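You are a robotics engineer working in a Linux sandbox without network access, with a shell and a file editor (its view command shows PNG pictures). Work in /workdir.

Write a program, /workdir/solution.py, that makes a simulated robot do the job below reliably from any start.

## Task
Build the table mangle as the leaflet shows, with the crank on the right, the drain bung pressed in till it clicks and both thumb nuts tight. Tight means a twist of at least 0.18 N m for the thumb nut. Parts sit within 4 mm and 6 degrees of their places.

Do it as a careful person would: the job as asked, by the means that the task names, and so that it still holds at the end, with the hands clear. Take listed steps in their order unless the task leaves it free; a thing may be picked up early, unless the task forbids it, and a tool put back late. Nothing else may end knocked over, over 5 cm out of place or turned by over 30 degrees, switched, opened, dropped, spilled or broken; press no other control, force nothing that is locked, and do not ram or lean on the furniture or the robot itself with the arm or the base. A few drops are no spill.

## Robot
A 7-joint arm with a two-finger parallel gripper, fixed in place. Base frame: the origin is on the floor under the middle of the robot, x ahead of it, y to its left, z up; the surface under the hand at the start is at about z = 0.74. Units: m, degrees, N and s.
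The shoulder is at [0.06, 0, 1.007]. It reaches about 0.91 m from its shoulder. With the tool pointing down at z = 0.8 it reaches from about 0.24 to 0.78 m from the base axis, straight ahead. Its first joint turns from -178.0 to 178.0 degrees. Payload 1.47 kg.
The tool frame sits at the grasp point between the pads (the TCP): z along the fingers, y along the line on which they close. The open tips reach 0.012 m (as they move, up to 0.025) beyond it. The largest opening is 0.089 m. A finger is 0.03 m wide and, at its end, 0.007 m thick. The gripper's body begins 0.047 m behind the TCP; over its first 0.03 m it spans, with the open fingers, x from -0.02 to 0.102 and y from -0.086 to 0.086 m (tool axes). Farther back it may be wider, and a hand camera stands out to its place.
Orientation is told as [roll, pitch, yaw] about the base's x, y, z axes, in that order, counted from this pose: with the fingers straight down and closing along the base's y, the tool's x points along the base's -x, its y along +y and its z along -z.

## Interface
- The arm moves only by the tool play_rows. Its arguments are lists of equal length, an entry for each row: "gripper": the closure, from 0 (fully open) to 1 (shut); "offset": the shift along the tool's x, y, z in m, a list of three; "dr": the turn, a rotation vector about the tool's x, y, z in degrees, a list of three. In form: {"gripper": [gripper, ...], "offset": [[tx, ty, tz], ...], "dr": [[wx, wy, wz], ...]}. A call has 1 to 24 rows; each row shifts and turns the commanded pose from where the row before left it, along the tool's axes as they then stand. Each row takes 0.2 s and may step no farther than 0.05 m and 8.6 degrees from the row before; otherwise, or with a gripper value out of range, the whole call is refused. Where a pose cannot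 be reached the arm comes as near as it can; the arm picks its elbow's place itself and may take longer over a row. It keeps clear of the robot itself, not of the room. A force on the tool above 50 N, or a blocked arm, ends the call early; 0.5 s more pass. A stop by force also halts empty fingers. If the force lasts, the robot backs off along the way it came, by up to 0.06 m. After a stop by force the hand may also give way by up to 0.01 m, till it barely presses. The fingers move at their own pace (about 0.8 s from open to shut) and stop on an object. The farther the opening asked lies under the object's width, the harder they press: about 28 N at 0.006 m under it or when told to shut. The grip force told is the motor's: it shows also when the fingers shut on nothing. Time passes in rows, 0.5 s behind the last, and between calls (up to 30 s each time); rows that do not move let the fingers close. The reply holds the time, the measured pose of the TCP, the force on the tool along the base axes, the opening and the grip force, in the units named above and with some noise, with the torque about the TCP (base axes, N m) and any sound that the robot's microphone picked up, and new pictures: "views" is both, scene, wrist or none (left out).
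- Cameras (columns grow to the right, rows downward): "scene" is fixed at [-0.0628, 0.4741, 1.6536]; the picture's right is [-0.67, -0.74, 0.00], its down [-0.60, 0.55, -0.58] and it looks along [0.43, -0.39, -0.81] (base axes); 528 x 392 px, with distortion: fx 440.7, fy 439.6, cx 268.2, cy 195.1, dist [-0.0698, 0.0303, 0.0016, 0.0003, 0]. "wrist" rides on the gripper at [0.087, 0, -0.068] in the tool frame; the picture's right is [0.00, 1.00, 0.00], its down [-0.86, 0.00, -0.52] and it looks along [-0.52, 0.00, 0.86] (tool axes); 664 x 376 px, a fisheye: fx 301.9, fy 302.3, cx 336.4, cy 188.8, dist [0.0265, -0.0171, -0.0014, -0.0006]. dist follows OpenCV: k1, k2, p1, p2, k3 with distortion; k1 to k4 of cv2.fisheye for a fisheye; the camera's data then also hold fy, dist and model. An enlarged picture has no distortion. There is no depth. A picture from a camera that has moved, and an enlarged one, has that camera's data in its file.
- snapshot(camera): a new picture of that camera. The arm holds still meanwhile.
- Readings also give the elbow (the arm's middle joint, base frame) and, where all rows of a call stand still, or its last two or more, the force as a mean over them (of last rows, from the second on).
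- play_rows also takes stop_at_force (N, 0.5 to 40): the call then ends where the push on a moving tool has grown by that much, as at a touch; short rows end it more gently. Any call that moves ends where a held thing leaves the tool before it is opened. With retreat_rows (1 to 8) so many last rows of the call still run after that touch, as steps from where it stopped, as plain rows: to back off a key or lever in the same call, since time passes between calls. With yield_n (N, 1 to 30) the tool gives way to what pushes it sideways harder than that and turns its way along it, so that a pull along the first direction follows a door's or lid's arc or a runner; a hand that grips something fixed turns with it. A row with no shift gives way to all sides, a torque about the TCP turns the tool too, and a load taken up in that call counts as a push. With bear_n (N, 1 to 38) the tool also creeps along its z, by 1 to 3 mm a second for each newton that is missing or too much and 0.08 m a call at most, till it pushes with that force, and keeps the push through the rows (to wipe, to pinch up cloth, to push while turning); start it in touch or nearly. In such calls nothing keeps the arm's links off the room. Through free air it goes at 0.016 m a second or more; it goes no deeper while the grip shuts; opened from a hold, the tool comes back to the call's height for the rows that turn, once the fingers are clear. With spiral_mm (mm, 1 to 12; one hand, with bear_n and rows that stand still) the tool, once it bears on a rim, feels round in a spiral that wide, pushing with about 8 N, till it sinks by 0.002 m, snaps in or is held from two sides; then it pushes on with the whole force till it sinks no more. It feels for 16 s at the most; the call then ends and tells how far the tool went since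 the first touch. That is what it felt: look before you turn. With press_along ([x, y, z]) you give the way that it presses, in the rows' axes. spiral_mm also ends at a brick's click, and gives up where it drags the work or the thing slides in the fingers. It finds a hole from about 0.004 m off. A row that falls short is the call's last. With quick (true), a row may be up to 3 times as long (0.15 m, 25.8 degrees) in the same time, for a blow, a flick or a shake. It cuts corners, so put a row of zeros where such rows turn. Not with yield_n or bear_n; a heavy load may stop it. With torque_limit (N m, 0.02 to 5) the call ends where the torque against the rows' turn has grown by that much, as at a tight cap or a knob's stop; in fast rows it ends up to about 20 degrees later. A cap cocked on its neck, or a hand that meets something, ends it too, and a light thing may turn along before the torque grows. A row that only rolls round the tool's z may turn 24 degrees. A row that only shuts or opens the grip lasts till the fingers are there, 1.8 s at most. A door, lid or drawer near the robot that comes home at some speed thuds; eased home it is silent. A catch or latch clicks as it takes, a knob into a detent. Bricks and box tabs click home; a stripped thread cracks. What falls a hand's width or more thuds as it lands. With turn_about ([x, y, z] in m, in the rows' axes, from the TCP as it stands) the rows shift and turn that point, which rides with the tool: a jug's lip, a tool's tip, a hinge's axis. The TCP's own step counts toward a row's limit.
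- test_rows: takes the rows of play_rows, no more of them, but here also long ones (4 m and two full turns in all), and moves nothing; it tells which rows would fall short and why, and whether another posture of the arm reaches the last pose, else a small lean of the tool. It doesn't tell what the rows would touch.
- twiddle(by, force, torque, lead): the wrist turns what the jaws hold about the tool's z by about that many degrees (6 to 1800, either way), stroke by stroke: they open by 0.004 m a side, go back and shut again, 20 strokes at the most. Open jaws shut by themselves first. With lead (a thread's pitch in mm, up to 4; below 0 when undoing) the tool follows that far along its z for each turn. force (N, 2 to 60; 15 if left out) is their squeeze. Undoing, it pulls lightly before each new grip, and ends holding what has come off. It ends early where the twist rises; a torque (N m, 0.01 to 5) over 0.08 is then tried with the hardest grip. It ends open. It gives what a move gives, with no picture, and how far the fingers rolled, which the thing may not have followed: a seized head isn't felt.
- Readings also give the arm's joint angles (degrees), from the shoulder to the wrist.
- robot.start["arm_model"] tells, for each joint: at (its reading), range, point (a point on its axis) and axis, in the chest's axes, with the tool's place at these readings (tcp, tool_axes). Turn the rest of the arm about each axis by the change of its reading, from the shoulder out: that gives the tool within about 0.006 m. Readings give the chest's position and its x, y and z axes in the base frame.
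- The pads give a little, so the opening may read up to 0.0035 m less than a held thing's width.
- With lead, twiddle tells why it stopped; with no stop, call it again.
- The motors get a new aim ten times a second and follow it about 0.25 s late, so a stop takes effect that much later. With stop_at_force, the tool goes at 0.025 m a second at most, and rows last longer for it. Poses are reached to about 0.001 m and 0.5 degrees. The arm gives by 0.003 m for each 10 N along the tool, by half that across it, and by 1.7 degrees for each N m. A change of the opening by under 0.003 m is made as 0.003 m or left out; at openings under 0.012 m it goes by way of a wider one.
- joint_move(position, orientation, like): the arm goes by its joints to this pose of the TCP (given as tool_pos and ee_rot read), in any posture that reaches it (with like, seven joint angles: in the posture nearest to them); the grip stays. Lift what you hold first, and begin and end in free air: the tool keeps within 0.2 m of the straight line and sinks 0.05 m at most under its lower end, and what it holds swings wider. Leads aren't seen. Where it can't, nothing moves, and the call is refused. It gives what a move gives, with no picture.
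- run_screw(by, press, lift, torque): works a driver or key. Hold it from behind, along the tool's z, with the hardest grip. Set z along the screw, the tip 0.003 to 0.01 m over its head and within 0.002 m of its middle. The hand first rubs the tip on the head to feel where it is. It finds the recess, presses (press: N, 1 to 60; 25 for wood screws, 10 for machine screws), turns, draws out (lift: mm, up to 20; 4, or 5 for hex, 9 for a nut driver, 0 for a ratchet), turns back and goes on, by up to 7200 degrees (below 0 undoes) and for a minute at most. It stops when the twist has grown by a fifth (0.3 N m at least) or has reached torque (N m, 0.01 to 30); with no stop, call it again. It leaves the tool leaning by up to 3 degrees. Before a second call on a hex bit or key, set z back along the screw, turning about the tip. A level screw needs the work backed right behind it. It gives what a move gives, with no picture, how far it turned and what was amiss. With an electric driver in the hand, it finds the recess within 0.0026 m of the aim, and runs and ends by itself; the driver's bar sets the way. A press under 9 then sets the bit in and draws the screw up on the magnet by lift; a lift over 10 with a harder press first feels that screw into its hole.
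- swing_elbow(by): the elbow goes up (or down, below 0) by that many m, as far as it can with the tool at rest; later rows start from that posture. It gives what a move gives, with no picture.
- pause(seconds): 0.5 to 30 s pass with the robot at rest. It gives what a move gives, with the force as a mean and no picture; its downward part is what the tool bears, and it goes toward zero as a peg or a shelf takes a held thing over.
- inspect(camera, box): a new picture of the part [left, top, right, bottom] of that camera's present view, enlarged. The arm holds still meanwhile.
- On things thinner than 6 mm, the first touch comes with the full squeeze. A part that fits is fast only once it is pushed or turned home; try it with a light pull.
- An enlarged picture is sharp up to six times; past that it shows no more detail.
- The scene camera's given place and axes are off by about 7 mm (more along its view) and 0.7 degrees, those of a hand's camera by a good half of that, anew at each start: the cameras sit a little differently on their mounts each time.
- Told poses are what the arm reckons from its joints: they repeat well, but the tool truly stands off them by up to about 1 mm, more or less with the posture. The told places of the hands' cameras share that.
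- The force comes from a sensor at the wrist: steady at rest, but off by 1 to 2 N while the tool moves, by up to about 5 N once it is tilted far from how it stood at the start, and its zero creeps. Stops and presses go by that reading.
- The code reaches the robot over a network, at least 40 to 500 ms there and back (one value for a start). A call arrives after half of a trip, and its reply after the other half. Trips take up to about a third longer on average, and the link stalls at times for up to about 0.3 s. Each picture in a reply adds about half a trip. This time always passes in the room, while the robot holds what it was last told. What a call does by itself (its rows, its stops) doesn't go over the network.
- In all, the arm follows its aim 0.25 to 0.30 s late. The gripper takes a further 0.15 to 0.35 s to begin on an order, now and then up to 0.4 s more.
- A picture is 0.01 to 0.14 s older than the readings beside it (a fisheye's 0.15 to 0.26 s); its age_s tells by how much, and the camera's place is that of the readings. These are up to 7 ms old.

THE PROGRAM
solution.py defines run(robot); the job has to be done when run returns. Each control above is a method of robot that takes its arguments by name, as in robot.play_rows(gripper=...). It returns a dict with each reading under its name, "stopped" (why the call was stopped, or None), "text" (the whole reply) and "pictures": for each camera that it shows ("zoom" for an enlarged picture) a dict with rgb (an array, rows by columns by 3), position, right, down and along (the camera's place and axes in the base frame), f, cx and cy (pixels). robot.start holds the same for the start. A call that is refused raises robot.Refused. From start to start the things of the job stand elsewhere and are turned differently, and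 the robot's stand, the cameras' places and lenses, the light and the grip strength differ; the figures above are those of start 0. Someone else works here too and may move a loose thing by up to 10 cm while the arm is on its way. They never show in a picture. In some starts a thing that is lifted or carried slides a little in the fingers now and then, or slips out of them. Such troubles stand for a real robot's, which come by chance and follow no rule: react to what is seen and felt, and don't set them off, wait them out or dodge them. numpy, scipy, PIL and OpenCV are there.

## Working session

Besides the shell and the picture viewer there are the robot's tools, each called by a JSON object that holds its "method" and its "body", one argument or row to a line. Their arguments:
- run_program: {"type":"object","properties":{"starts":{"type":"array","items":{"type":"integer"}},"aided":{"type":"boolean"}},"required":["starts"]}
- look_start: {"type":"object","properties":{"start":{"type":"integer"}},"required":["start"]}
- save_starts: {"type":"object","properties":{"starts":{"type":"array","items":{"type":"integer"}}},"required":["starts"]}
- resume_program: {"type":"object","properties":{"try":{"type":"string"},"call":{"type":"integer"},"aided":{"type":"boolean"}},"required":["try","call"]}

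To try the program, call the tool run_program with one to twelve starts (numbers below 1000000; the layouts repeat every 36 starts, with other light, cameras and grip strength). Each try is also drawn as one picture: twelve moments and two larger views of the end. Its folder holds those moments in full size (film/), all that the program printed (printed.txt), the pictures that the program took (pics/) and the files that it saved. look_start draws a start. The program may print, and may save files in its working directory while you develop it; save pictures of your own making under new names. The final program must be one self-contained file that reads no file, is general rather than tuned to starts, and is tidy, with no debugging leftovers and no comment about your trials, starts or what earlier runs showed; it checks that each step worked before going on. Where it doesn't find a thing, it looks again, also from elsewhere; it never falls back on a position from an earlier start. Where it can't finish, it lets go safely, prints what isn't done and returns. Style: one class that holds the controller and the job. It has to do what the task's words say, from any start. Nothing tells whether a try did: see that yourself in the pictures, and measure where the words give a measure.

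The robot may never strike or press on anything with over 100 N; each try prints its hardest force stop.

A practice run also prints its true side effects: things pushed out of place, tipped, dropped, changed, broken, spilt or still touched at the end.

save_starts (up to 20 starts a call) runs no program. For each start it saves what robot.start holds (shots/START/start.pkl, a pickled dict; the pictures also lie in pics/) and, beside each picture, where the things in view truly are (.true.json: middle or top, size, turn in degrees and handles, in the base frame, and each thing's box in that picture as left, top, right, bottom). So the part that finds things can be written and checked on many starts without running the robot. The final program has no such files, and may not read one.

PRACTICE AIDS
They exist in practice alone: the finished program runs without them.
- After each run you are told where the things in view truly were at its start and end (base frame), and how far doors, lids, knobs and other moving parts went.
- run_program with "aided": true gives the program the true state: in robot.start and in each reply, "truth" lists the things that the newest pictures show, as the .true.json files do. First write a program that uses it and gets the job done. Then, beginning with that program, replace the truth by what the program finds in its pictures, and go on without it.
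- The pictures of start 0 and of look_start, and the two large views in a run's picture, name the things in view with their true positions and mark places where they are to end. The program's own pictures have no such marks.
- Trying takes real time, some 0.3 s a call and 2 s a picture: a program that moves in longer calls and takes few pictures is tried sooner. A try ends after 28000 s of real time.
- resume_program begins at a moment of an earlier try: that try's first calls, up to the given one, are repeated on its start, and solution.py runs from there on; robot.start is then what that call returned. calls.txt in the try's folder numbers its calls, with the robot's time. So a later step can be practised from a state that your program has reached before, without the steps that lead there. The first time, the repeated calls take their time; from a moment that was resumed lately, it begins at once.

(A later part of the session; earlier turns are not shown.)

View /tmp/a.png

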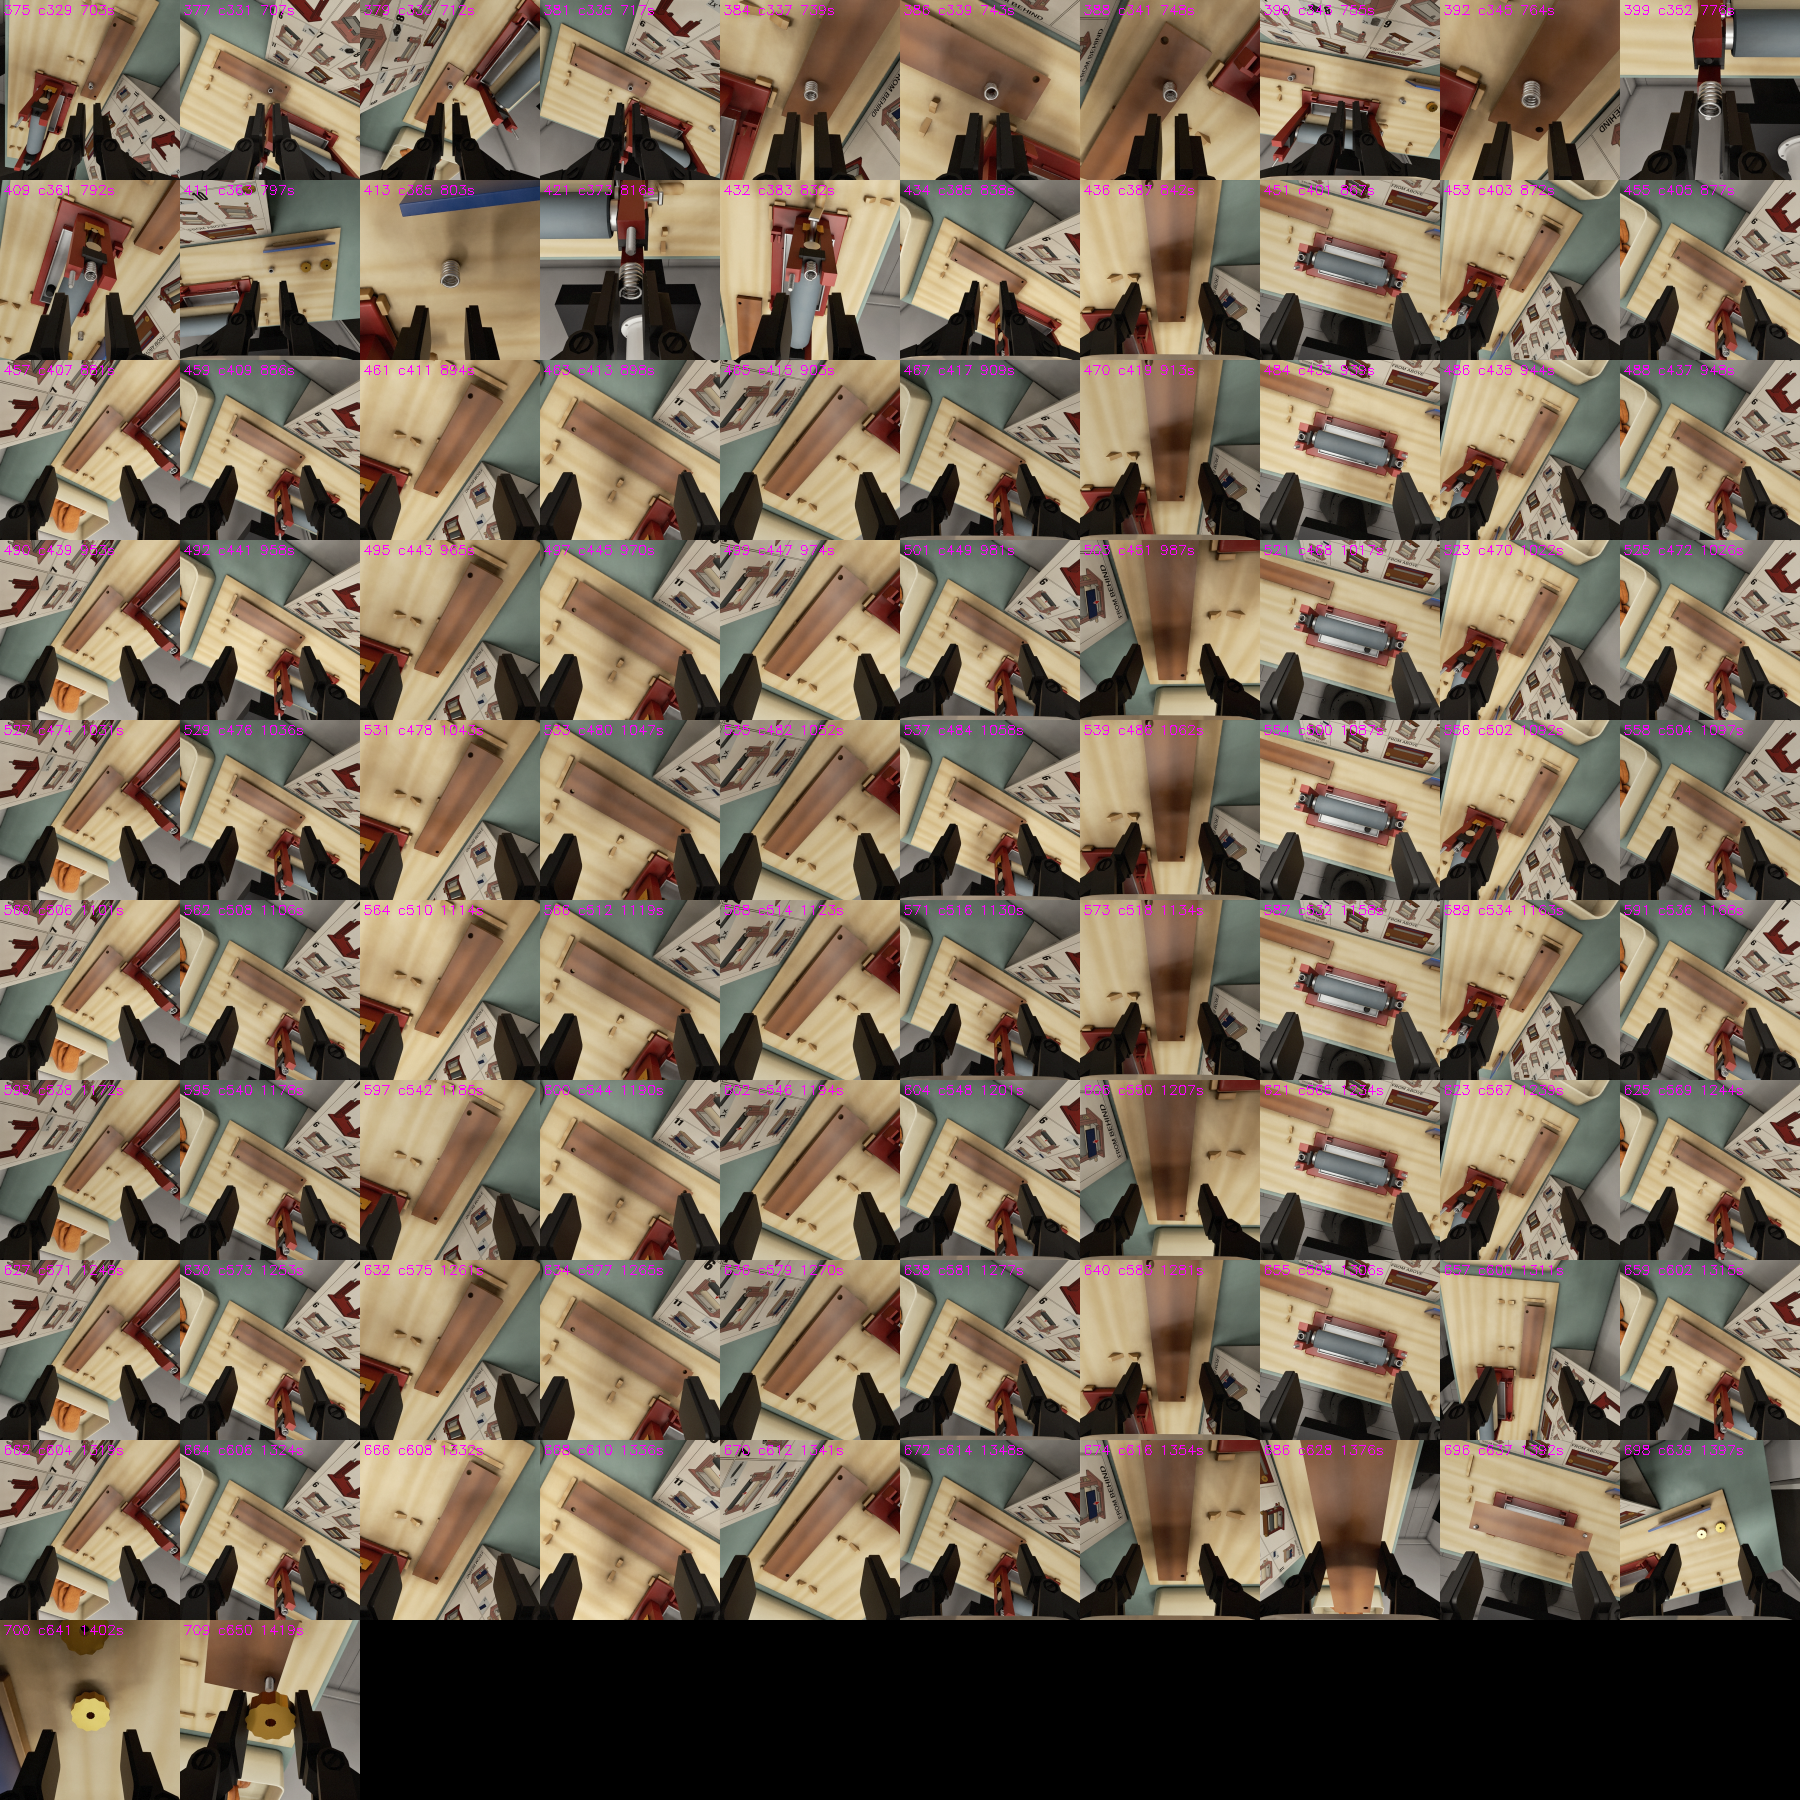

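```bash
cd /workdir; ls -d */049_start85 049_start85 2>/dev/null; ls; md5sum solution.py; wc solution.py; cat $(find . -maxdepth 3 -type d -name '049_start85')/printed.txt
```

```text
runs/049_start85
__pycache__
dev
pics
runs
shots
solution.py
src
src_ctx10a
src_ctx11a
src_ctx12a
src_ctx12b
src_ctx3
src_ctx5a
src_ctx7a
src_ctx8a
src_ctx9a
start0
tab.py
c090e71f4a842829be29e48bb6e93c16  solution.py
  2091  13451 108657 solution.py
Trouble: the bung is not where it was.
Trouble: the spring slipped out of the fingers.
Trouble: the fingers missed the bar.
Trouble: the fingers missed the bar.
Trouble: the fingers missed the bar.
Trouble: the fingers missed the bar.
Trouble: the fingers missed the bar.
Trouble: the fingers missed the bar.
Trouble: the fingers missed the bar.
Trouble: the guard slipped out of the fingers.
Trouble: the fingers met something at the guard.
The mangle is built.
```

```bash
cd /workdir; sed -n '385,402p;419,433p;616,630p' runs/049_start85/calls.txt | cut -c1-260; ls runs/049_start85 | head -20
```

```text
385 837.7 s inspect
386 841.9 s play_rows
387 842.1 s inspect
388 843.9 s play_rows
389 845.6 s play_rows
390 847.9 s play_rows
391 849.2 s play_rows
392 850.3 s play_rows
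393 852.5 s play_rows
394 853.5 s play_rows
395 855.1 s play_rows
396 856.8 s play_rows
397 858.5 s play_rows
398 860.0 s play_rows
399 863.8 s play_rows
400 866.7 s play_rows
401 866.9 s inspect
402 871.9 s play_rows
419 912.9 s inspect
420 914.7 s play_rows
421 916.6 s play_rows
422 918.9 s play_rows
423 920.2 s play_rows
424 921.3 s play_rows
425 923.0 s play_rows
426 924.2 s play_rows
427 925.5 s play_rows
428 927.0 s play_rows
429 929.4 s play_rows
430 931.7 s play_rows
431 935.6 s play_rows
432 938.5 s play_rows
433 938.7 s inspect
616 1353.6 s inspect
617 1355.3 s play_rows
618 1357.0 s play_rows
619 1358.8 s play_rows
620 1360.5 s play_rows
621 1362.2 s play_rows
622 1364.5 s play_rows
623 1365.8 s play_rows
624 1367.4 s play_rows
625 1368.5 s play_rows
626 1371.8 s play_rows
627 1375.4 s play_rows
628 1375.8 s inspect
629 1377.3 s play_rows
630 1379.0 s play_rows
calls.txt
film
film.png
pics
printed.txt
solution.py
```

```bash
cd /workdir; grep -n "missed\|def " src/e_class.py src/f_job.py | cut -c1-170
```

```text
src/e_class.py:14:    def __init__(self, robot):
src/e_class.py:38:    def whim(self):
src/e_class.py:44:    def read(self, reply):
src/e_class.py:55:    def play(self, *poses, pace=45.0, still=0, **options):
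src/e_class.py:76:    def move(self, *poses, pace=45.0, still=0):
src/e_class.py:85:    def bodies(self, tool, gap=None):
src/e_class.py:91:    def things(self, *but):
src/e_class.py:97:    def obstacles(self, *but):
src/e_class.py:101:    def lifted(self, tool, floor, margin):
src/e_class.py:114:    def lift_elbow(self, most_swivel):
src/e_class.py:120:    def travel(self, goal, still=0, margin=20.0):
src/e_class.py:136:    def bring(self, goal, margin=20.0):
src/e_class.py:148:    def settle(self, goal, tolerance=0.6):
src/e_class.py:159:    def sink(self, depth, force=5.0, pace=4.0, up=UP):
src/e_class.py:166:    def bear(self, force, rows=6):
src/e_class.py:171:    def rise(self, height, up=UP):
src/e_class.py:174:    def set_opening(self, opening):
src/e_class.py:179:    def check_load(self):
src/e_class.py:187:    def get_ready(self, azimuth):
src/e_class.py:202:    def picture(self, point, radius):
src/e_class.py:213:    def look(self, point, turn=0.0, lean=-10.0, distance=330.0, radius=240.0, insist=False):
src/e_class.py:227:    def spot_frame(self, view):
src/e_class.py:240:    def find_frame(self, scene):
src/e_class.py:259:    def survey(self):
src/e_class.py:278:    def forget(self, part):
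src/e_class.py:281:    def lose(self, part):
src/e_class.py:287:    def missing(self, kind):
src/e_class.py:291:    def match(self, kind, spot, turn, views, fallen):
src/e_class.py:302:        def likeliest(poses, spread, count):
src/e_class.py:344:    def overlap(self, kind, pose):
src/e_class.py:349:    def hovering(self, kind, pose):
src/e_class.py:358:    def sight(self, kind, pose, views, blockers, doubt, slack=None):
src/e_class.py:377:    def ground(self, beyond):
src/e_class.py:385:    def likely_spots(self, kind, views, fallen):
src/e_class.py:401:    def unlikeliness(self, kind, spot):
src/e_class.py:407:    def take_stock(self, views, kinds, fallen=False):
src/e_class.py:421:    def is_free(self, kind, pose, fallen):
src/e_class.py:430:    def unsettle(self, kind, pose, reach):
src/e_class.py:436:    def look_round(self, point, distance, radius):
src/e_class.py:440:    def find_parts(self, views=(), sweeps=6):
src/e_class.py:460:    def examine(self, part):
src/e_class.py:472:    def review(self, view):
src/e_class.py:482:    def tell_ends(self, part):
src/e_class.py:499:    def room(self, tool, gaps, part, pose):
src/e_class.py:517:    def snagged(self, tool):
src/e_class.py:522:    def best_way(self, part, poses, grip, most_lift=0.0, start=None):
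src/e_class.py:547:    def plan(self, parts, seats, grips, most_lift=0.0):
src/e_class.py:565:    def free_poses(self, part, rest):
src/e_class.py:584:    def plan_move(self, part, grips):
src/e_class.py:603:    def touch_at(self, part, tips, way):
src/e_class.py:622:    def plan_push(self, part):
src/e_class.py:652:    def plan_press(self, part):
src/e_class.py:665:    def last_look(self, part, hover):
src/e_class.py:676:    def pick(self, plan):
src/e_class.py:692:    def grasp(self, part, grip):
src/e_class.py:697:    def close_on(self, part, grip):
src/e_class.py:712:            raise RuntimeError(f"the fingers missed the {part.kind.name}")
src/e_class.py:718:    def squared(self, part, grip):
src/e_class.py:725:    def check_hold(self, view):
src/e_class.py:740:    def check_frame(self, view, least_count=80):
src/e_class.py:753:    def let_go(self, opening, rise):
src/e_class.py:761:    def lower_to(self, pose, height=14):
src/e_class.py:770:    def set_down(self, pose):
src/e_class.py:777:    def shove(self, part, plan):
src/e_class.py:792:    def move_aside(self, part, grips=()):
src/e_class.py:800:    def plan_tilt(self, guard, seats):
src/e_class.py:815:    def plan_lay(self, guard, seat):
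src/e_class.py:827:    def raise_guard(self, guard, seats):
src/e_class.py:851:    def loose(self, kind):
src/e_class.py:855:    def fetch(self, kind, seat, aims, grips, most_lift):
src/e_class.py:891:    def line_up(self):
src/e_class.py:899:    def insert(self, plan, entry, slack=1.5, force=6.0, margin=20.0):
src/e_class.py:915:    def release(self, plan, rise):
src/e_class.py:920:    def seated(self, kind, seat):
src/e_class.py:926:    def sight_seat(self, kind, seat):
src/e_class.py:943:    def check_seat(self, kind, seat):
src/e_class.py:957:    def install(self, name, seat, grips, put, most_lift=0.0, aims=None):
src/e_class.py:971:    def put_back(self):
src/e_class.py:983:    def clear_hand(self):
src/f_job.py:3:    def fit_plainly(self, name, seat, grips, entry, most_lift=0.0, guided=None, rise=40):
src/f_job.py:5:        def put(plan):
src/f_job.py:10:    def fit_pan(self):
src/f_job.py:12:        def slide_in(plan):
src/f_job.py:20:    def fit_bung(self):
src/f_job.py:30:    def press_bung(self, bung):
src/f_job.py:50:    def fit_bearing(self, side):
src/f_job.py:57:    def fit_roller(self, name, height, rolls):
src/f_job.py:59:        def lower(plan):
src/f_job.py:71:    def fit_crank_roller(self):
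src/f_job.py:83:    def crank_angle(self, roller):
src/f_job.py:95:    def lower_crank(self, angle):
src/f_job.py:108:    def fit_plain_roller(self):
src/f_job.py:111:    def fit_block(self, side):
src/f_job.py:116:    def fit_spring(self, side):
src/f_job.py:120:    def fit_bar(self):
src/f_job.py:125:    def fit_nut(self, side):
src/f_job.py:144:    def reach_round(self, nut, pose, grip):
src/f_job.py:152:    def tighten(self, nut, width):
src/f_job.py:167:    def guard_tool(self, plan, x, y, z, lean, drawn=0.0):
src/f_job.py:172:    def enter_slot(self, plan):
src/f_job.py:191:    def fit_guard(self):
src/f_job.py:193:        def slip_in(plan):
src/f_job.py:210:    def steps(self):
src/f_job.py:227:    def persist(self, step, arguments):
src/f_job.py:238:    def withdraw(self):
src/f_job.py:245:    def build(self):
```

```bash
cd /workdir; sed -n '1,200p' src/e_class.py
```

```text
# ---------------------------------------------------------------- the controller and the job

SECOND_TRIES = ((0, 0), (0, 0), (0, 1.2), (0, -1.2), (1.5, 0), (-1.5, 0), (1.7, 2), (-1.7, -2), (-1.7, 2), (1.7, -2))
GUARD_BEHIND = shift(0, SLOT_Y + 27, 48) @ spin("x", -12)
NUT_TWIST = 0.27
CARRY_HEIGHT = 55.0
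TRIES = 16


class MangleBuilder:
    """The controller and the job. A step that goes wrong raises RuntimeError and is tried again."""

    def __init__(self, robot):
        self.robot = robot
        self.heard = ""
        self.read(robot.start)
        self.aim = self.tool
        self.opening = FULL_OPENING
        self.wide = view_of(robot.start["pictures"]["wrist"])
        self.camera = inv(self.tool) @ self.wide.pose
        self.forearm = model_of(forearm_solids(), 8)
        self.frame_model = model_of(frame_solids(), 2)
        self.neighbours = model_of(neighbour_solids(), 6)
        self.crank = model_of(crank_solids(), 1.5)
        self.crank_room = model_of(crank_room_solids(), 6)
        self.kinds = kit()
        self.frame = None
        self.parts = []
        self.stands = []
        self.rails = []
        self.misses = []
        self.snags = []
        self.held = None
        self.attempt = 0
        self.chance = np.random.default_rng(0)

    def whim(self):
        """A random extra cost that grows as a step goes wrong, so that it is not tried the same way again."""
        return self.chance.uniform(0, min(self.attempt, 5))

    # ------------------------------------------------------------ moving

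    def read(self, reply):
        """Takes over the readings of a reply."""
        self.reply = reply
        self.tool = shift(*np.array(reply["tool_pos"]) * 1000)
        self.tool[:3, :3] = Rotation.from_euler("xyz", reply["ee_rot"], degrees=True).as_matrix()
        self.tool = self.tool @ spin("y", 180)
        self.heard += str(reply.get("heard", ""))
        self.gap = reply["finger_gap"] * 1000
        self.force = np.array(reply.get("mean force", reply["ft_force"]))
        self.torque = np.array(reply["torque"])

    def play(self, *poses, pace=45.0, still=0, **options):
        """Goes straight through the poses, pace mm a row; gives why it was stopped, if it was."""
        rows = []
        for pose in poses:
            change = inv(self.aim) @ pose
            turn = turn_of(change)
            count = int(np.ceil(max(norm(change[:3, 3]) / pace, norm(turn) / 8, 0.1)))
            rows += [(twist(-turn * k / count)[:3, :3] @ change[:3, 3] / count / 1000, turn / count)
                     for k in range(count)]
            self.aim = pose
        rows += [(np.zeros(3), np.zeros(3))] * still
        for first in range(0, len(rows), 24):
            batch = rows[first:first + 24]
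            self.read(self.robot.play_rows(gripper=[1 - self.opening / FULL_OPENING] * len(batch),
                                           offset=[row[0].tolist() for row in batch],
                                           dr=[row[1].tolist() for row in batch], **options))
            if self.reply["stopped"]:
                self.aim = self.tool
                return self.reply["stopped"]
        return None

    def move(self, *poses, pace=45.0, still=0):
        """A move through free air, which has to arrive."""
        stopped = self.play(*poses, pace=pace, still=still)
        self.check_load()
        miss = inv(self.aim) @ self.tool
        if stopped or norm(miss[:3, 3]) > 6 or norm(turn_of(miss)) > 3:
            self.aim = self.tool
            raise RuntimeError(stopped or "the arm fell short")

    def bodies(self, tool, gap=None):
        """The hand and what it holds, at a tool pose."""
        gap = self.gap if gap is None else gap
        load = [(self.held.kind.model, tool @ self.held.in_hand)] if self.held else []
        return [(hand_model(), tool), (fingers_model(round(max(gap, 0))), tool), *load]

    def things(self, *but):
        """The frame and the parts whose places are known."""
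        return [(self.frame_model, self.frame)] + [
            (part.kind.model, part.pose) for part in self.parts
            if part is not self.held and not any(part is other for other in but)]

    def obstacles(self, *but):
        """All that the hand has to keep clear of."""
        return [*self.things(*but), (self.neighbours, self.frame), *self.rails]

    def lifted(self, tool, floor, margin):
        """The tool pose raised till the hand and its load are over the floor height and clear of things."""
        low = lowest_point(self.bodies(tool)) - BOARD_HEIGHT
        obstacles, height = self.obstacles(), max(low, floor)
        while height < 225:
            raised = within_reach(shift(z=height - low) @ tool)
            forearms = [(self.forearm, pose) for pose in forearm_poses(raised)]
            if (clearance(self.bodies(raised), obstacles, margin) >= margin
                    and clearance(forearms, self.things(), 1) > 0):
                break
            height += 20
        return shift(z=height - low) @ tool

    def lift_elbow(self, most_swivel):
        """The elbow drifts sideways as the hand turns; the forearm then comes low and the wrist runs out of turn."""
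        if abs(swivel(posture(self.tool)[0], 1000 * np.array(self.reply["elbow"]) - SHOULDER)) > most_swivel:
            self.read(self.robot.swing_elbow(by=0.2))
            self.check_load()

    def travel(self, goal, still=0, margin=20.0):
        """Crosses to the goal no higher than it has to, leaving and arriving straight up and down."""
        self.lift_elbow(25 if goal[2, 2] > -0.85 else 40)
        self.aim = start = self.tool
        turn = norm(turn_of(inv(start) @ goal))
        floor, spacing = (CARRY_HEIGHT, 30) if self.held else (100, 40)
        if norm(goal[:2, 3] - start[:2, 3]) < 40 and turn < 30:
            floor, margin = 0, min(clearance(self.bodies(end), self.obstacles(), margin) for end in (start, goal)) - 2
        level = blend(start, goal, 2 + int(max(norm(goal[:3, 3] - start[:3, 3]) / spacing, turn / 7.5)))
        lifts = np.array([self.lifted(pose, floor, margin)[2, 3] - pose[2, 3] for pose in level])
        heights = np.array([pose[2, 3] for pose in level])
        needed = np.maximum(heights, maximum_filter1d((heights + lifts) * (lifts > 0), 3))
        arch = np.minimum(np.maximum.accumulate(needed), np.maximum.accumulate(needed[::-1])[::-1])
        way = [within_reach(shift(z=rise) @ pose) for rise, pose in zip(arch - heights, level)]
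        self.move(*way, goal, pace=49, still=still)

    def bring(self, goal, margin=20.0):
        """Carries the held part to the goal. Rather than over the work, it goes low round its back."""
        model = self.held.kind.model
        here, there = (apply(inv(self.frame) @ tool @ self.held.in_hand, model.middle) for tool in (self.tool, goal))
        side, back = np.sign(here[0]), 100 + 0.4 * self.gap
        if abs(here[0]) > 125 and side * there[0] < 50:
            stops = [side * (140 + model.radius)] * int(here[1] < 90) + [1.4 * there[0]]
            for x in stops:
                stop = shift(*self.frame[:3, :3] @ ((x, back, 0) - there)) @ goal
                self.travel(within_reach(self.lifted(stop, CARRY_HEIGHT, 20)))
        self.travel(goal, 3, margin)

    def settle(self, goal, tolerance=0.6):
        """Brings the measured pose onto the goal. Each try comes in anew, which frees the joints' friction."""
        self.move(goal, pace=20, still=2)
        aside = shift(*2 * unit(np.cross(UP, goal[:3, 3])) + 2 * UP)
        for _ in range(4):
            miss = inv(self.tool) @ goal
            if norm(goal[:2, 3] - self.tool[:2, 3]) < tolerance and norm(miss[:3, 3]) < 1 and norm(turn_of(miss)) < 0.3:
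                return
            aim = self.aim @ shift(*0.7 * miss[:3, 3]) @ twist(0.7 * turn_of(miss))
            self.move(aside @ aim, aside @ aim, aim, still=2)

    def sink(self, depth, force=5.0, pace=4.0, up=UP):
        """Goes straight down till it has gone the depth or meets the force; gives the depth left."""
        start = self.tool[:3, 3]
        stopped = self.play(shift(*-depth * up) @ self.aim, pace=pace, stop_at_force=force)
        self.check_load()
        return depth - (start - self.tool[:3, 3]) @ up if stopped else 0.0

    def bear(self, force, rows=6):
        """Presses straight down with a steady force."""
        self.play(still=rows, bear_n=force, press_along=(-UP @ self.tool[:3, :3]).tolist())
        self.aim = self.tool

    def rise(self, height, up=UP):
        self.move(within_reach(shift(*height * up) @ self.aim), pace=15)

    def set_opening(self, opening):
        self.opening = float(np.clip(opening, 0, FULL_OPENING))
        self.play(self.aim)
        self.play(still=2)

    def check_load(self):
        """Notes a part that has left the fingers."""
        if self.held and self.gap < self.held.width - 4:
            part, self.held = self.held, None
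            part.pose = self.tool @ part.in_hand
            self.lose(part)
            raise RuntimeError(f"the {part.kind.name} slipped out of the fingers")

    def get_ready(self, azimuth):
        """Brings the arm into its plain elbow-up posture, high over the table and well before the shelf."""
        self.play(within_reach(shift(z=max(0, READY_PLACE[2] - self.tool[2, 3])) @ self.tool))
        self.play(self.aim @ spin("z", -self.reply["joint angles"][6] / 2))
        way = [spin("z", angle) @ shift(*READY_PLACE) @ hand_at(0)
               for angle in np.linspace(bearing_of(self.tool[:3, 3]), azimuth, 4)]
        self.play(*blend(self.aim, way[0], 6), *way)
        joints = [azimuth, *READY_JOINTS[1:]]
        if abs(np.subtract(self.reply["joint angles"], joints)).max() > 15:
            self.read(self.robot.joint_move(position=(way[-1][:3, 3] / 1000).tolist(),
                                            orientation=[0, 0, wrap(azimuth + 180)], like=joints))
        self.aim = self.tool

    # ------------------------------------------------------------ looking
```

```bash
cd /workdir; sed -n '455,800p' src/e_class.py
```

```text
                self.review(views[-1])
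            self.take_stock(views, kinds)
            if sweep:
                self.take_stock(views, kinds, fallen=True)

    def examine(self, part):
        """Looks closely at a fallen part from three sides to learn just how it lies."""
        kind = part.kind
        middle = apply(part.pose, kind.core)
        views = self.look_round(middle, 200 + kind.model.radius, 30 + kind.model.radius)
        self.forget(part)
        found = self.match(kind, middle, bearing_of((inv(self.frame) @ part.pose)[:3, 0]), views, True)
        if found.merit < 0.35:
            self.misses.append((kind, middle))
        else:
            self.parts.append(Record(kind=kind, pose=found.pose, placed=False, fallen=False, views=views))

    def review(self, view):
        """Checks the loose parts that the view shows against it, and forgets those that are gone."""
        for part in [part for part in self.parts if not part.placed]:
            middle = apply(part.pose, part.kind.model.middle)
            if unhidden(view, middle + block((-12, 12), (-12, 12), [0]), self.things(part)).all():
                part.views = [] if part.kind.small else [*part.views[-2:], view]
                if self.sight(part.kind, part.pose, [view], self.things(part), 2).merit < 0.3:
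                    self.misses.append((part.kind, middle))
                    self.forget(part)

    def tell_ends(self, part):
        """Looks at a part's side from near till its mark shows, and turns its pose end for end if that says so."""
        kind = part.kind
        middle = apply(part.pose, kind.model.middle)
        turn = (bearing_of(part.pose[:3, 2]) - bearing_of(middle)) % 180 - 90 if abs(part.pose[2, 2]) < 0.7 else 0
        blockers, guesses = self.things(part), []
        for more in (0, 70, -70):
            view = self.look(middle, wrap(turn + more), -10, 200 + kind.model.radius, kind.model.radius + 25, True)
            for pose in (part.pose, part.pose @ kind.flip):
                pose = self.sight(kind, pose, [view], blockers, 4).pose
                guesses.append((search(kind.mark, pose, [view], (1, 1, 0, 0, 0, 0), blockers)[1], pose))
            score, part.pose = max(guesses, key=lambda guess: guess[0])
            if score > 0.4:
                return

    # ------------------------------------------------------------ choosing grips

    def room(self, tool, gaps, part, pose):
        """The least gap round the hand, at these openings, on its way down to a part at a pose.

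        The forearm's place and shape are less sure, so the gap round it counts for less.
        """
        others = self.obstacles(part)
        models = [hand_model(), *(fingers_model(round(min(gap, FULL_OPENING))) for gap in gaps)]
        floor = min(self.frame[2, 3] + 1, lowest_point([(part.kind.model, pose)]))
        if lowest_point([(model, tool) for model in models]) < floor + 1:
            return 0
        room = clearance([(self.forearm, place) for place in forearm_poses(tool)], others, 60) / 6
        room = clearance([(hand_model(), tool)], [(part.kind.model, pose)], room)
        for rise in (0, 15, 40, 80):
            room = clearance([(model, shift(*rise * way_out(tool)) @ tool) for model in models], others, room)
            if room < 0:
                break
        return room

    def snagged(self, tool):
        """How often the fingers have met something on their way down to about this tool pose."""
        return sum(norm((snag - tool)[:2, 3]) < 15 and tool[2, 3] < snag[2, 3] + 1
                   and abs(snag[:3, 1] @ tool[:3, 1]) > 0.9 for snag in self.snags)

    def best_way(self, part, poses, grip, most_lift=0.0, start=None):
        """Of these equal poses of a part, the one where the hand holds it with the least trouble.

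        The part may stay up to most_lift above the pose if the hand has no room lower down.
        The more it has to turn from the start pose, the more it sweeps over on the way.
        """
        best, gaps = Record(cost=np.inf), (grip.width - 1, grip.width + 2 * grip.play)
        toils, whim = [(effort(pose @ grip.pose), pose) for pose in poses], 0.5 * self.whim()
        toils = [(toil, pose) for toil, pose in toils if toil < 12]
        if start is not None:
            sweep = part.kind.model.radius / 3000
            toils = [(toil + sweep * norm(turn_of(inv(start) @ pose)), pose) for toil, pose in toils]
        for toil, pose in sorted(toils, key=lambda pair: pair[0]):
            if toil + 1.5 > best.cost:
                break
            for lift in np.linspace(most_lift, 0, 1 + int(3 * most_lift ** 0.4)):
                raised = shift(z=lift) @ pose
                room = self.room(raised @ grip.pose, gaps, part, raised)
                if room < min(2, 0.8 + most_lift / 40):
                    break
                cost = toil + 4 * lift / max(most_lift, 1) + 8 / room + 6 * self.snagged(raised @ grip.pose) + whim
                if cost < best.cost:
                    best = Record(cost=cost, pose=pose, lift=lift)
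        return best

    def plan(self, parts, seats, grips, most_lift=0.0):
        """The part, the grip and the ways to take it up and to put it on one of the seats that cost least."""
        best, kind = Record(cost=np.inf), parts[0].kind
        choices = [(part, twins(kind, part.pose)) for part in parts]
        if not kind.small:
            choices = [(part, [pose]) for part, poses in choices for pose in poses]
        for grip in sorted(grips, key=lambda grip: grip.cost):
            takes = [(self.best_way(part, poses, grip), part) for part, poses in choices if grip.cost < best.cost]
            puts = [pose for seat in seats for pose in twins(kind, self.frame @ seat)
                    if abs((pose @ grip.pose)[2, 1]) < 0.3]
            for take, part in sorted(takes, key=lambda pair: pair[0].cost)[:1 if kind.small else 2]:
                if grip.cost + take.cost < best.cost:
                    put = self.best_way(part, puts, grip, most_lift, take.pose)
                    if grip.cost + take.cost + put.cost < best.cost:
                        best = Record(cost=grip.cost + take.cost + put.cost, part=part, grip=grip, take=take.pose,
                                      seat=inv(self.frame) @ put.pose, lift=put.lift)
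        return best if np.isfinite(best.cost) else None

    def free_poses(self, part, rest):
        """Poses on the board with room round a part at this rest, each with a cost; the front edge is shunned."""
        model, others = part.kind.model, [*self.obstacles(part), *self.stands, (self.crank_room, self.frame)]
        middle, reach = apply(part.pose, model.middle), min(model.radius + 30, 55)
        spots = [spot for spot in apply(self.frame, block(range(-360, 361, 30), range(-115, 151, 30), [0]))
                 if all(distance_to(other, apply(inv(pose), [spot + 5 * UP]), reach) >= reach
                        for other, pose in others)]
        spots.sort(key=lambda spot: norm(spot - middle) + abs(norm(spot[:2]) - 480)
                   - 3 * min(apply(inv(self.frame), spot)[1] + 55, 0))
        if part.kind.small:
            return [(rank / 30, shift(*spot) @ spin("z", turn + 10 * rank) @ rest)
                    for rank, spot in enumerate(spots[:90]) for turn in range(0, 360, 30)]
        square = wrap(2 * (bearing_of(self.frame[:3, 0]) - bearing_of(rest[:3, 0]))) / 2
        poses = [(rank / 50 + abs(more) / 20, shift(*spot) @ spin("z", square + more) @ rest)
                 for rank, spot in enumerate(spots) for more in (0, 30, -30, 90, -90, 180)]
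        return [(cost, pose) for cost, pose in poses
                if (abs(apply(inv(self.frame) @ pose, model.skin) - (0, 25, 0))[:, :2] < (400, 165)).all()
                and clearance([(model, pose)], others, 8) >= 8]

    def plan_move(self, part, grips):
        """A way to put a part where one of the grips can take it, or one that tips it toward upright."""
        kind = part.kind
        poses = [part.pose, end_for_end(kind, part.pose)] if is_lying_spring(kind, part.pose) else [part.pose]
        takes = sorted(((grip, pose) for pose in poses for grip in moving_grips(kind, pose)),
                       key=lambda take: (not take[0].tips, take[0].cost))
        for _, group in groupby(takes, key=lambda take: take[0].tips):
            ways = ((grip.cost + self.best_way(part, [pose], grip).cost, grip, pose) for grip, pose in group)
            ways = sorted(islice((way for way in ways if way[0] < np.inf), 30), key=lambda way: way[0])
            for _, grip, pose in ways[:4]:
                onward = onward_grips(kind, grip.rest, grips) or [grip]
                puts = [(cost + effort(put @ grip.pose) + effort(put @ other.pose) + self.whim(), put, other)
                        for cost, put in self.free_poses(part, grip.rest) for other in onward]
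                for cost, put, other in sorted(puts, key=lambda put: put[0])[:600]:
                    if cost < 16 and all(self.room(put @ each.pose, (each.width, each.width + 14), part, put) > 4
                                         for each in (other, grip)):
                        return Record(part=part, grip=grip, take=pose, put=put)
        return None

    def touch_at(self, part, tips, way):
        """The tool pose at which the shut tips, coming down from there, first meet something.

        Gives nothing if the hand has no room there or on its way on.
        """
        tool, things = tips @ shift(z=-tip_reach(0)), [(part.kind.model, part.pose), *self.obstacles(part)]
        if effort(tool) > 12:
            return None
        for _ in range(12):
            fingers = [(fingers_model(0), tool)]
            gap = clearance(fingers, things, lowest_point(fingers) - self.frame[2, 3] - 0.3)
            if gap < 2.2:
                break
            tool = shift(z=1.8 - gap) @ tool
        slides = [shift(*share * way) for share in (0, 0.5, 1)]
        if all(self.room(slide @ tool, [0], part, slide @ part.pose) > 1 for slide in slides):
            return tool
        return None

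    def plan_push(self, part):
        """Where the shut tips can come down behind a hemmed-in part, and the way to push it into the open."""
        model, others, choices = part.kind.model, self.obstacles(part), []
        middle, (bottom, top) = apply(part.pose, part.kind.core), extent(model, part.pose, UP)
        least = clearance([(model, part.pose)], others, 1) - 1.5
        for heading, length in product(range(0, 360, 15), (45, 22)):
            axes = shift(*middle[:2], top + 20) @ spin("z", heading)
            way, skin = length * axes[:3, 0], apply(inv(axes) @ part.pose, model.skin)
            rooms = [clearance([(model, shift(*share * way) @ part.pose)], others, 40) for share in (0.1, 0.3, 0.6, 1)]
            x, y, _ = apply(inv(self.frame), middle + way)
            if min(rooms) < least or abs(x) > 380 or not -110 < y < 170:
                continue
            gain = np.clip((rooms[-1] - least) / 15, 0.1, 1)
            for aside in np.array([0, 0.6, -0.6]) * abs(skin[:, 1]).max():
                rear = skin[abs(skin[:, 1] - aside) < 10, 0].min(initial=0)
                choices += [(abs(lean) / 15 + abs(aside) / 20 - rooms[-1] / 5 - back / 8 + self.chance.uniform(0, 5),
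                             gain, way, axes @ shift(rear - back, aside) @ hand_at(turn, lean))
                            for turn, lean, back in product((0, 90, 180, 270), (0, 25, -25, 45, -45), (-2, 4, 11, 19))]
        best, deepest = None, 0
        for _, gain, way, tips in sorted(choices, key=lambda choice: choice[0])[:500]:
            tool = self.touch_at(part, tips, way)
            if tool is not None:
                fingers = [(fingers_model(0), shift(*0.5 * way) @ shift(z=-2) @ tool)]
                bite = gain * min(top - lowest_point(fingers), -3 * clearance(fingers, [(model, part.pose)], 1))
                if bite > deepest:
                    best, deepest = (tool, way), bite
                if bite > min(8, top - bottom - 1):
                    break
        return best

    def plan_press(self, part):
        """Where the shut tips can press on the highest end of a part."""
        skin = apply(part.pose, part.kind.model.skin)
        skin = skin[np.argsort(-skin[:, 2])][:len(skin) // 12]
        heading = bearing_of(self.frame[:3, 0])
        for spot, roll, turn in product(skin[::1 + len(skin) // 40], (0, 25, -25), (0, 90, 180, 270)):
            tool = self.touch_at(part, shift(*spot + 8 * UP) @ hand_at(heading + turn) @ spin("x", roll), -10 * UP)
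            if tool is not None:
                return tool, -30 * UP
        return None

    # ------------------------------------------------------------ taking and putting

    def last_look(self, part, hover):
        """Goes to the hover pose and gives a picture of the part; from straight above if it is hidden from there."""
        model, eye = part.kind.model, (hover @ self.camera)[:3, 3]
        middle, skin = apply(part.pose, model.middle), apply(part.pose, model.skin)
        hidden = [hidden_by(other, apply(inv(pose), eye), apply(inv(pose), skin)) for other, pose in self.things(part)]
        view = None
        if np.any(hidden, axis=0).mean() > 0.4:
            view = self.look(middle, wrap(bearing_of(hover[:3, 0]) - bearing_of(middle)), -30, 200, model.radius + 14)
        self.travel(within_reach(hover), still=3)
        return view or self.picture(middle, model.radius + 14)

    def pick(self, plan):
        """Takes the planned part, after a last look at it from just above."""
        part, kind = plan.part, plan.part.kind
        self.opening = min(plan.grip.width + 2 * plan.grip.play, FULL_OPENING)
        part.pose = plan.take
        view = self.last_look(part, hover_over(kind, part.pose, plan.grip, 35))
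        found = self.sight(kind, part.pose, [view], self.things(part), 3)
        ends_show = kind.small or kind.name in ("pan", "bar")
        if found.merit < (0.42 if kind.small and not part.views else 0.25) or ends_show and found.firm < 0.2:
            self.forget(part)
            raise RuntimeError(f"the {kind.name} is not where it was")
        if part.views:
            found = self.sight(kind, found.pose, [view, *part.views], self.things(part), 1.5)
        part.pose, part.views, part.home = found.pose, [], found.pose
        self.grasp(part, plan.grip)

    def grasp(self, part, grip):
        """Lines the open fingers up just over a part and takes it."""
        self.settle(hover_over(part.kind, part.pose, grip, 4), 0.4 if grip.play < 3 else 0.8)
        self.close_on(part, grip)

    def close_on(self, part, grip):
        """Lowers the open fingers round a part, shuts them and lifts it."""
        goal = part.pose @ grip.pose
        up = way_out(goal)
        depth = (self.tool - goal)[:3, 3] @ up
        if self.sink(depth, up=up) > max(2, 0.25 * depth):
            self.snags.append(self.tool)
            self.rise(depth + 16, up)
            self.lose(part)
            raise RuntimeError(f"the fingers met something at the {part.kind.name}")
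        self.set_opening(grip.width - 8)
        if not -4 < self.gap - grip.width < grip.excess:
            self.set_opening(grip.width + 2 * grip.play)
            self.rise(depth + 16, up)
            self.lose(part)
            raise RuntimeError(f"the fingers missed the {part.kind.name}")
        part.width, part.in_hand = min(self.gap, grip.width), inv(self.tool) @ part.pose
        part.in_hand = self.squared(part, grip)
        self.held, part.kind.lost_at = part, None
        self.rise(30, unit(up + UP))

    def squared(self, part, grip):
        """The part's pose in the hand once the pads have centred and squared it."""
        across = (part.in_hand @ grip.pose)[:3, 1]
        pivot = shift(*apply(part.in_hand @ grip.pose, [0, 0, tip_reach(grip.width)]))
        pose = nudged(part.in_hand, pivot, [0, 0, 0, *swing(across, np.array([0.0, 1, 0]))])
        return shift(y=-pivot[1, 3]) @ pose

    def check_hold(self, view):
        """Measures where the held part sits in the hand; it may have slid down or swung."""
        part, kind = self.held, self.held.kind
        pose, blockers = self.tool @ part.in_hand, self.things()
        axes = shift(*apply(self.tool, [0, 0, tip_reach(self.gap) - 6])) @ spin("z", bearing_of(self.tool[:3, 1]) - 90)
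        found = fit(kind.model, pose, [view], (0.05, 0.5, 1, 0.1, 0.1, 0.2), blockers, axes, (10, 7, 5, 4, 3))
        swings = 0 if kind.name == "spring" else 12 if kind.small else 7
        slid, _ = search(kind.model, pose, [view], (0, 0.5, 10, 0, swings, 0), blockers, axes, kind.paint, rounds=7)
        slid = fit(kind.model, slid, [view], (0.3, 0.5, 1.5, 0.3, swings / 4, 0.3), blockers, axes)
        if slid.support > found.support + 0.15:
            found = slid
        if found.support > 0.35:
            part.in_hand = inv(self.tool) @ found.pose
        return found

    def check_frame(self, view, least_count=80):
        """Measures the frame anew; it stands loose on the board."""
        blockers = [(part.kind.model, self.tool @ part.in_hand if part is self.held else part.pose)
                    for part in self.parts]
        found = fit(self.frame_model, self.frame, [view], (1, 1, 0.4, 0, 0, 0.1), blockers, self.frame,
                    reaches=(9, 7, 5, 4, 3))
        if found.support > 0.45 and found.count > least_count:
            for part in self.parts:
                if part.placed:
                    part.pose = found.pose @ inv(self.frame) @ part.pose
            self.frame = found.pose
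        return found

    def let_go(self, opening, rise):
        """Opens the fingers and draws the hand up."""
        if self.held:
            self.held.pose = self.tool @ self.held.in_hand
        self.held = None
        self.set_opening(opening)
        self.rise(rise)

    def lower_to(self, pose, height=14):
        """Brings the held part down at a pose on the board, feeling its way from that height on."""
        part = self.held
        self.travel(within_reach(shift(z=height + 11) @ pose @ inv(part.in_hand)), still=3)
        self.check_hold(self.picture(apply(self.tool @ part.in_hand, part.kind.model.middle),
                                     part.kind.model.radius + 14))
        self.settle(shift(z=height) @ pose @ inv(part.in_hand))
        self.sink(height + 7, force=4, pace=2)

    def set_down(self, pose):
        """Leaves the held part at a pose on the board; just how it then lies has to be looked at."""
        part = self.held
        self.lower_to(pose)
        self.let_go(self.gap + 8, 45)
        part.pose, part.fallen = pose, True

    def shove(self, part, plan):
        """Pushes a part that the fingers cannot get round. It then has to be found anew."""
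        self.lose(part)
        if not plan:
            self.misses.append((part.kind, apply(part.pose, part.kind.core)))
            raise RuntimeError(f"the hand has no room to get at the {part.kind.name}")
        tool, way = plan
        up = way_out(tool)
        self.set_opening(0)
        self.travel(hover_over(part.kind, part.pose, Record(pose=inv(part.pose) @ tool, width=0), 10), still=2)
        self.sink((self.tool - tool)[:3, 3] @ up + 5, force=2.5, pace=2, up=up)
        self.play(shift(*way) @ self.tool, pace=3, stop_at_force=10)
        self.play(shift(*-0.08 * way) @ self.tool, shift(*50 * up - 0.08 * way) @ self.tool, pace=10)
        raise RuntimeError(f"the {part.kind.name} had to be pushed")

    def move_aside(self, part, grips=()):
        """Puts a part in the open, where one of the grips can take it; pushes it if it cannot be lifted."""
        plan = self.plan_move(part, grips)
        if not plan:
            self.shove(part, self.plan_push(part))
        self.pick(plan)
        self.set_down(plan.put)

    def plan_tilt(self, guard, seats):
```

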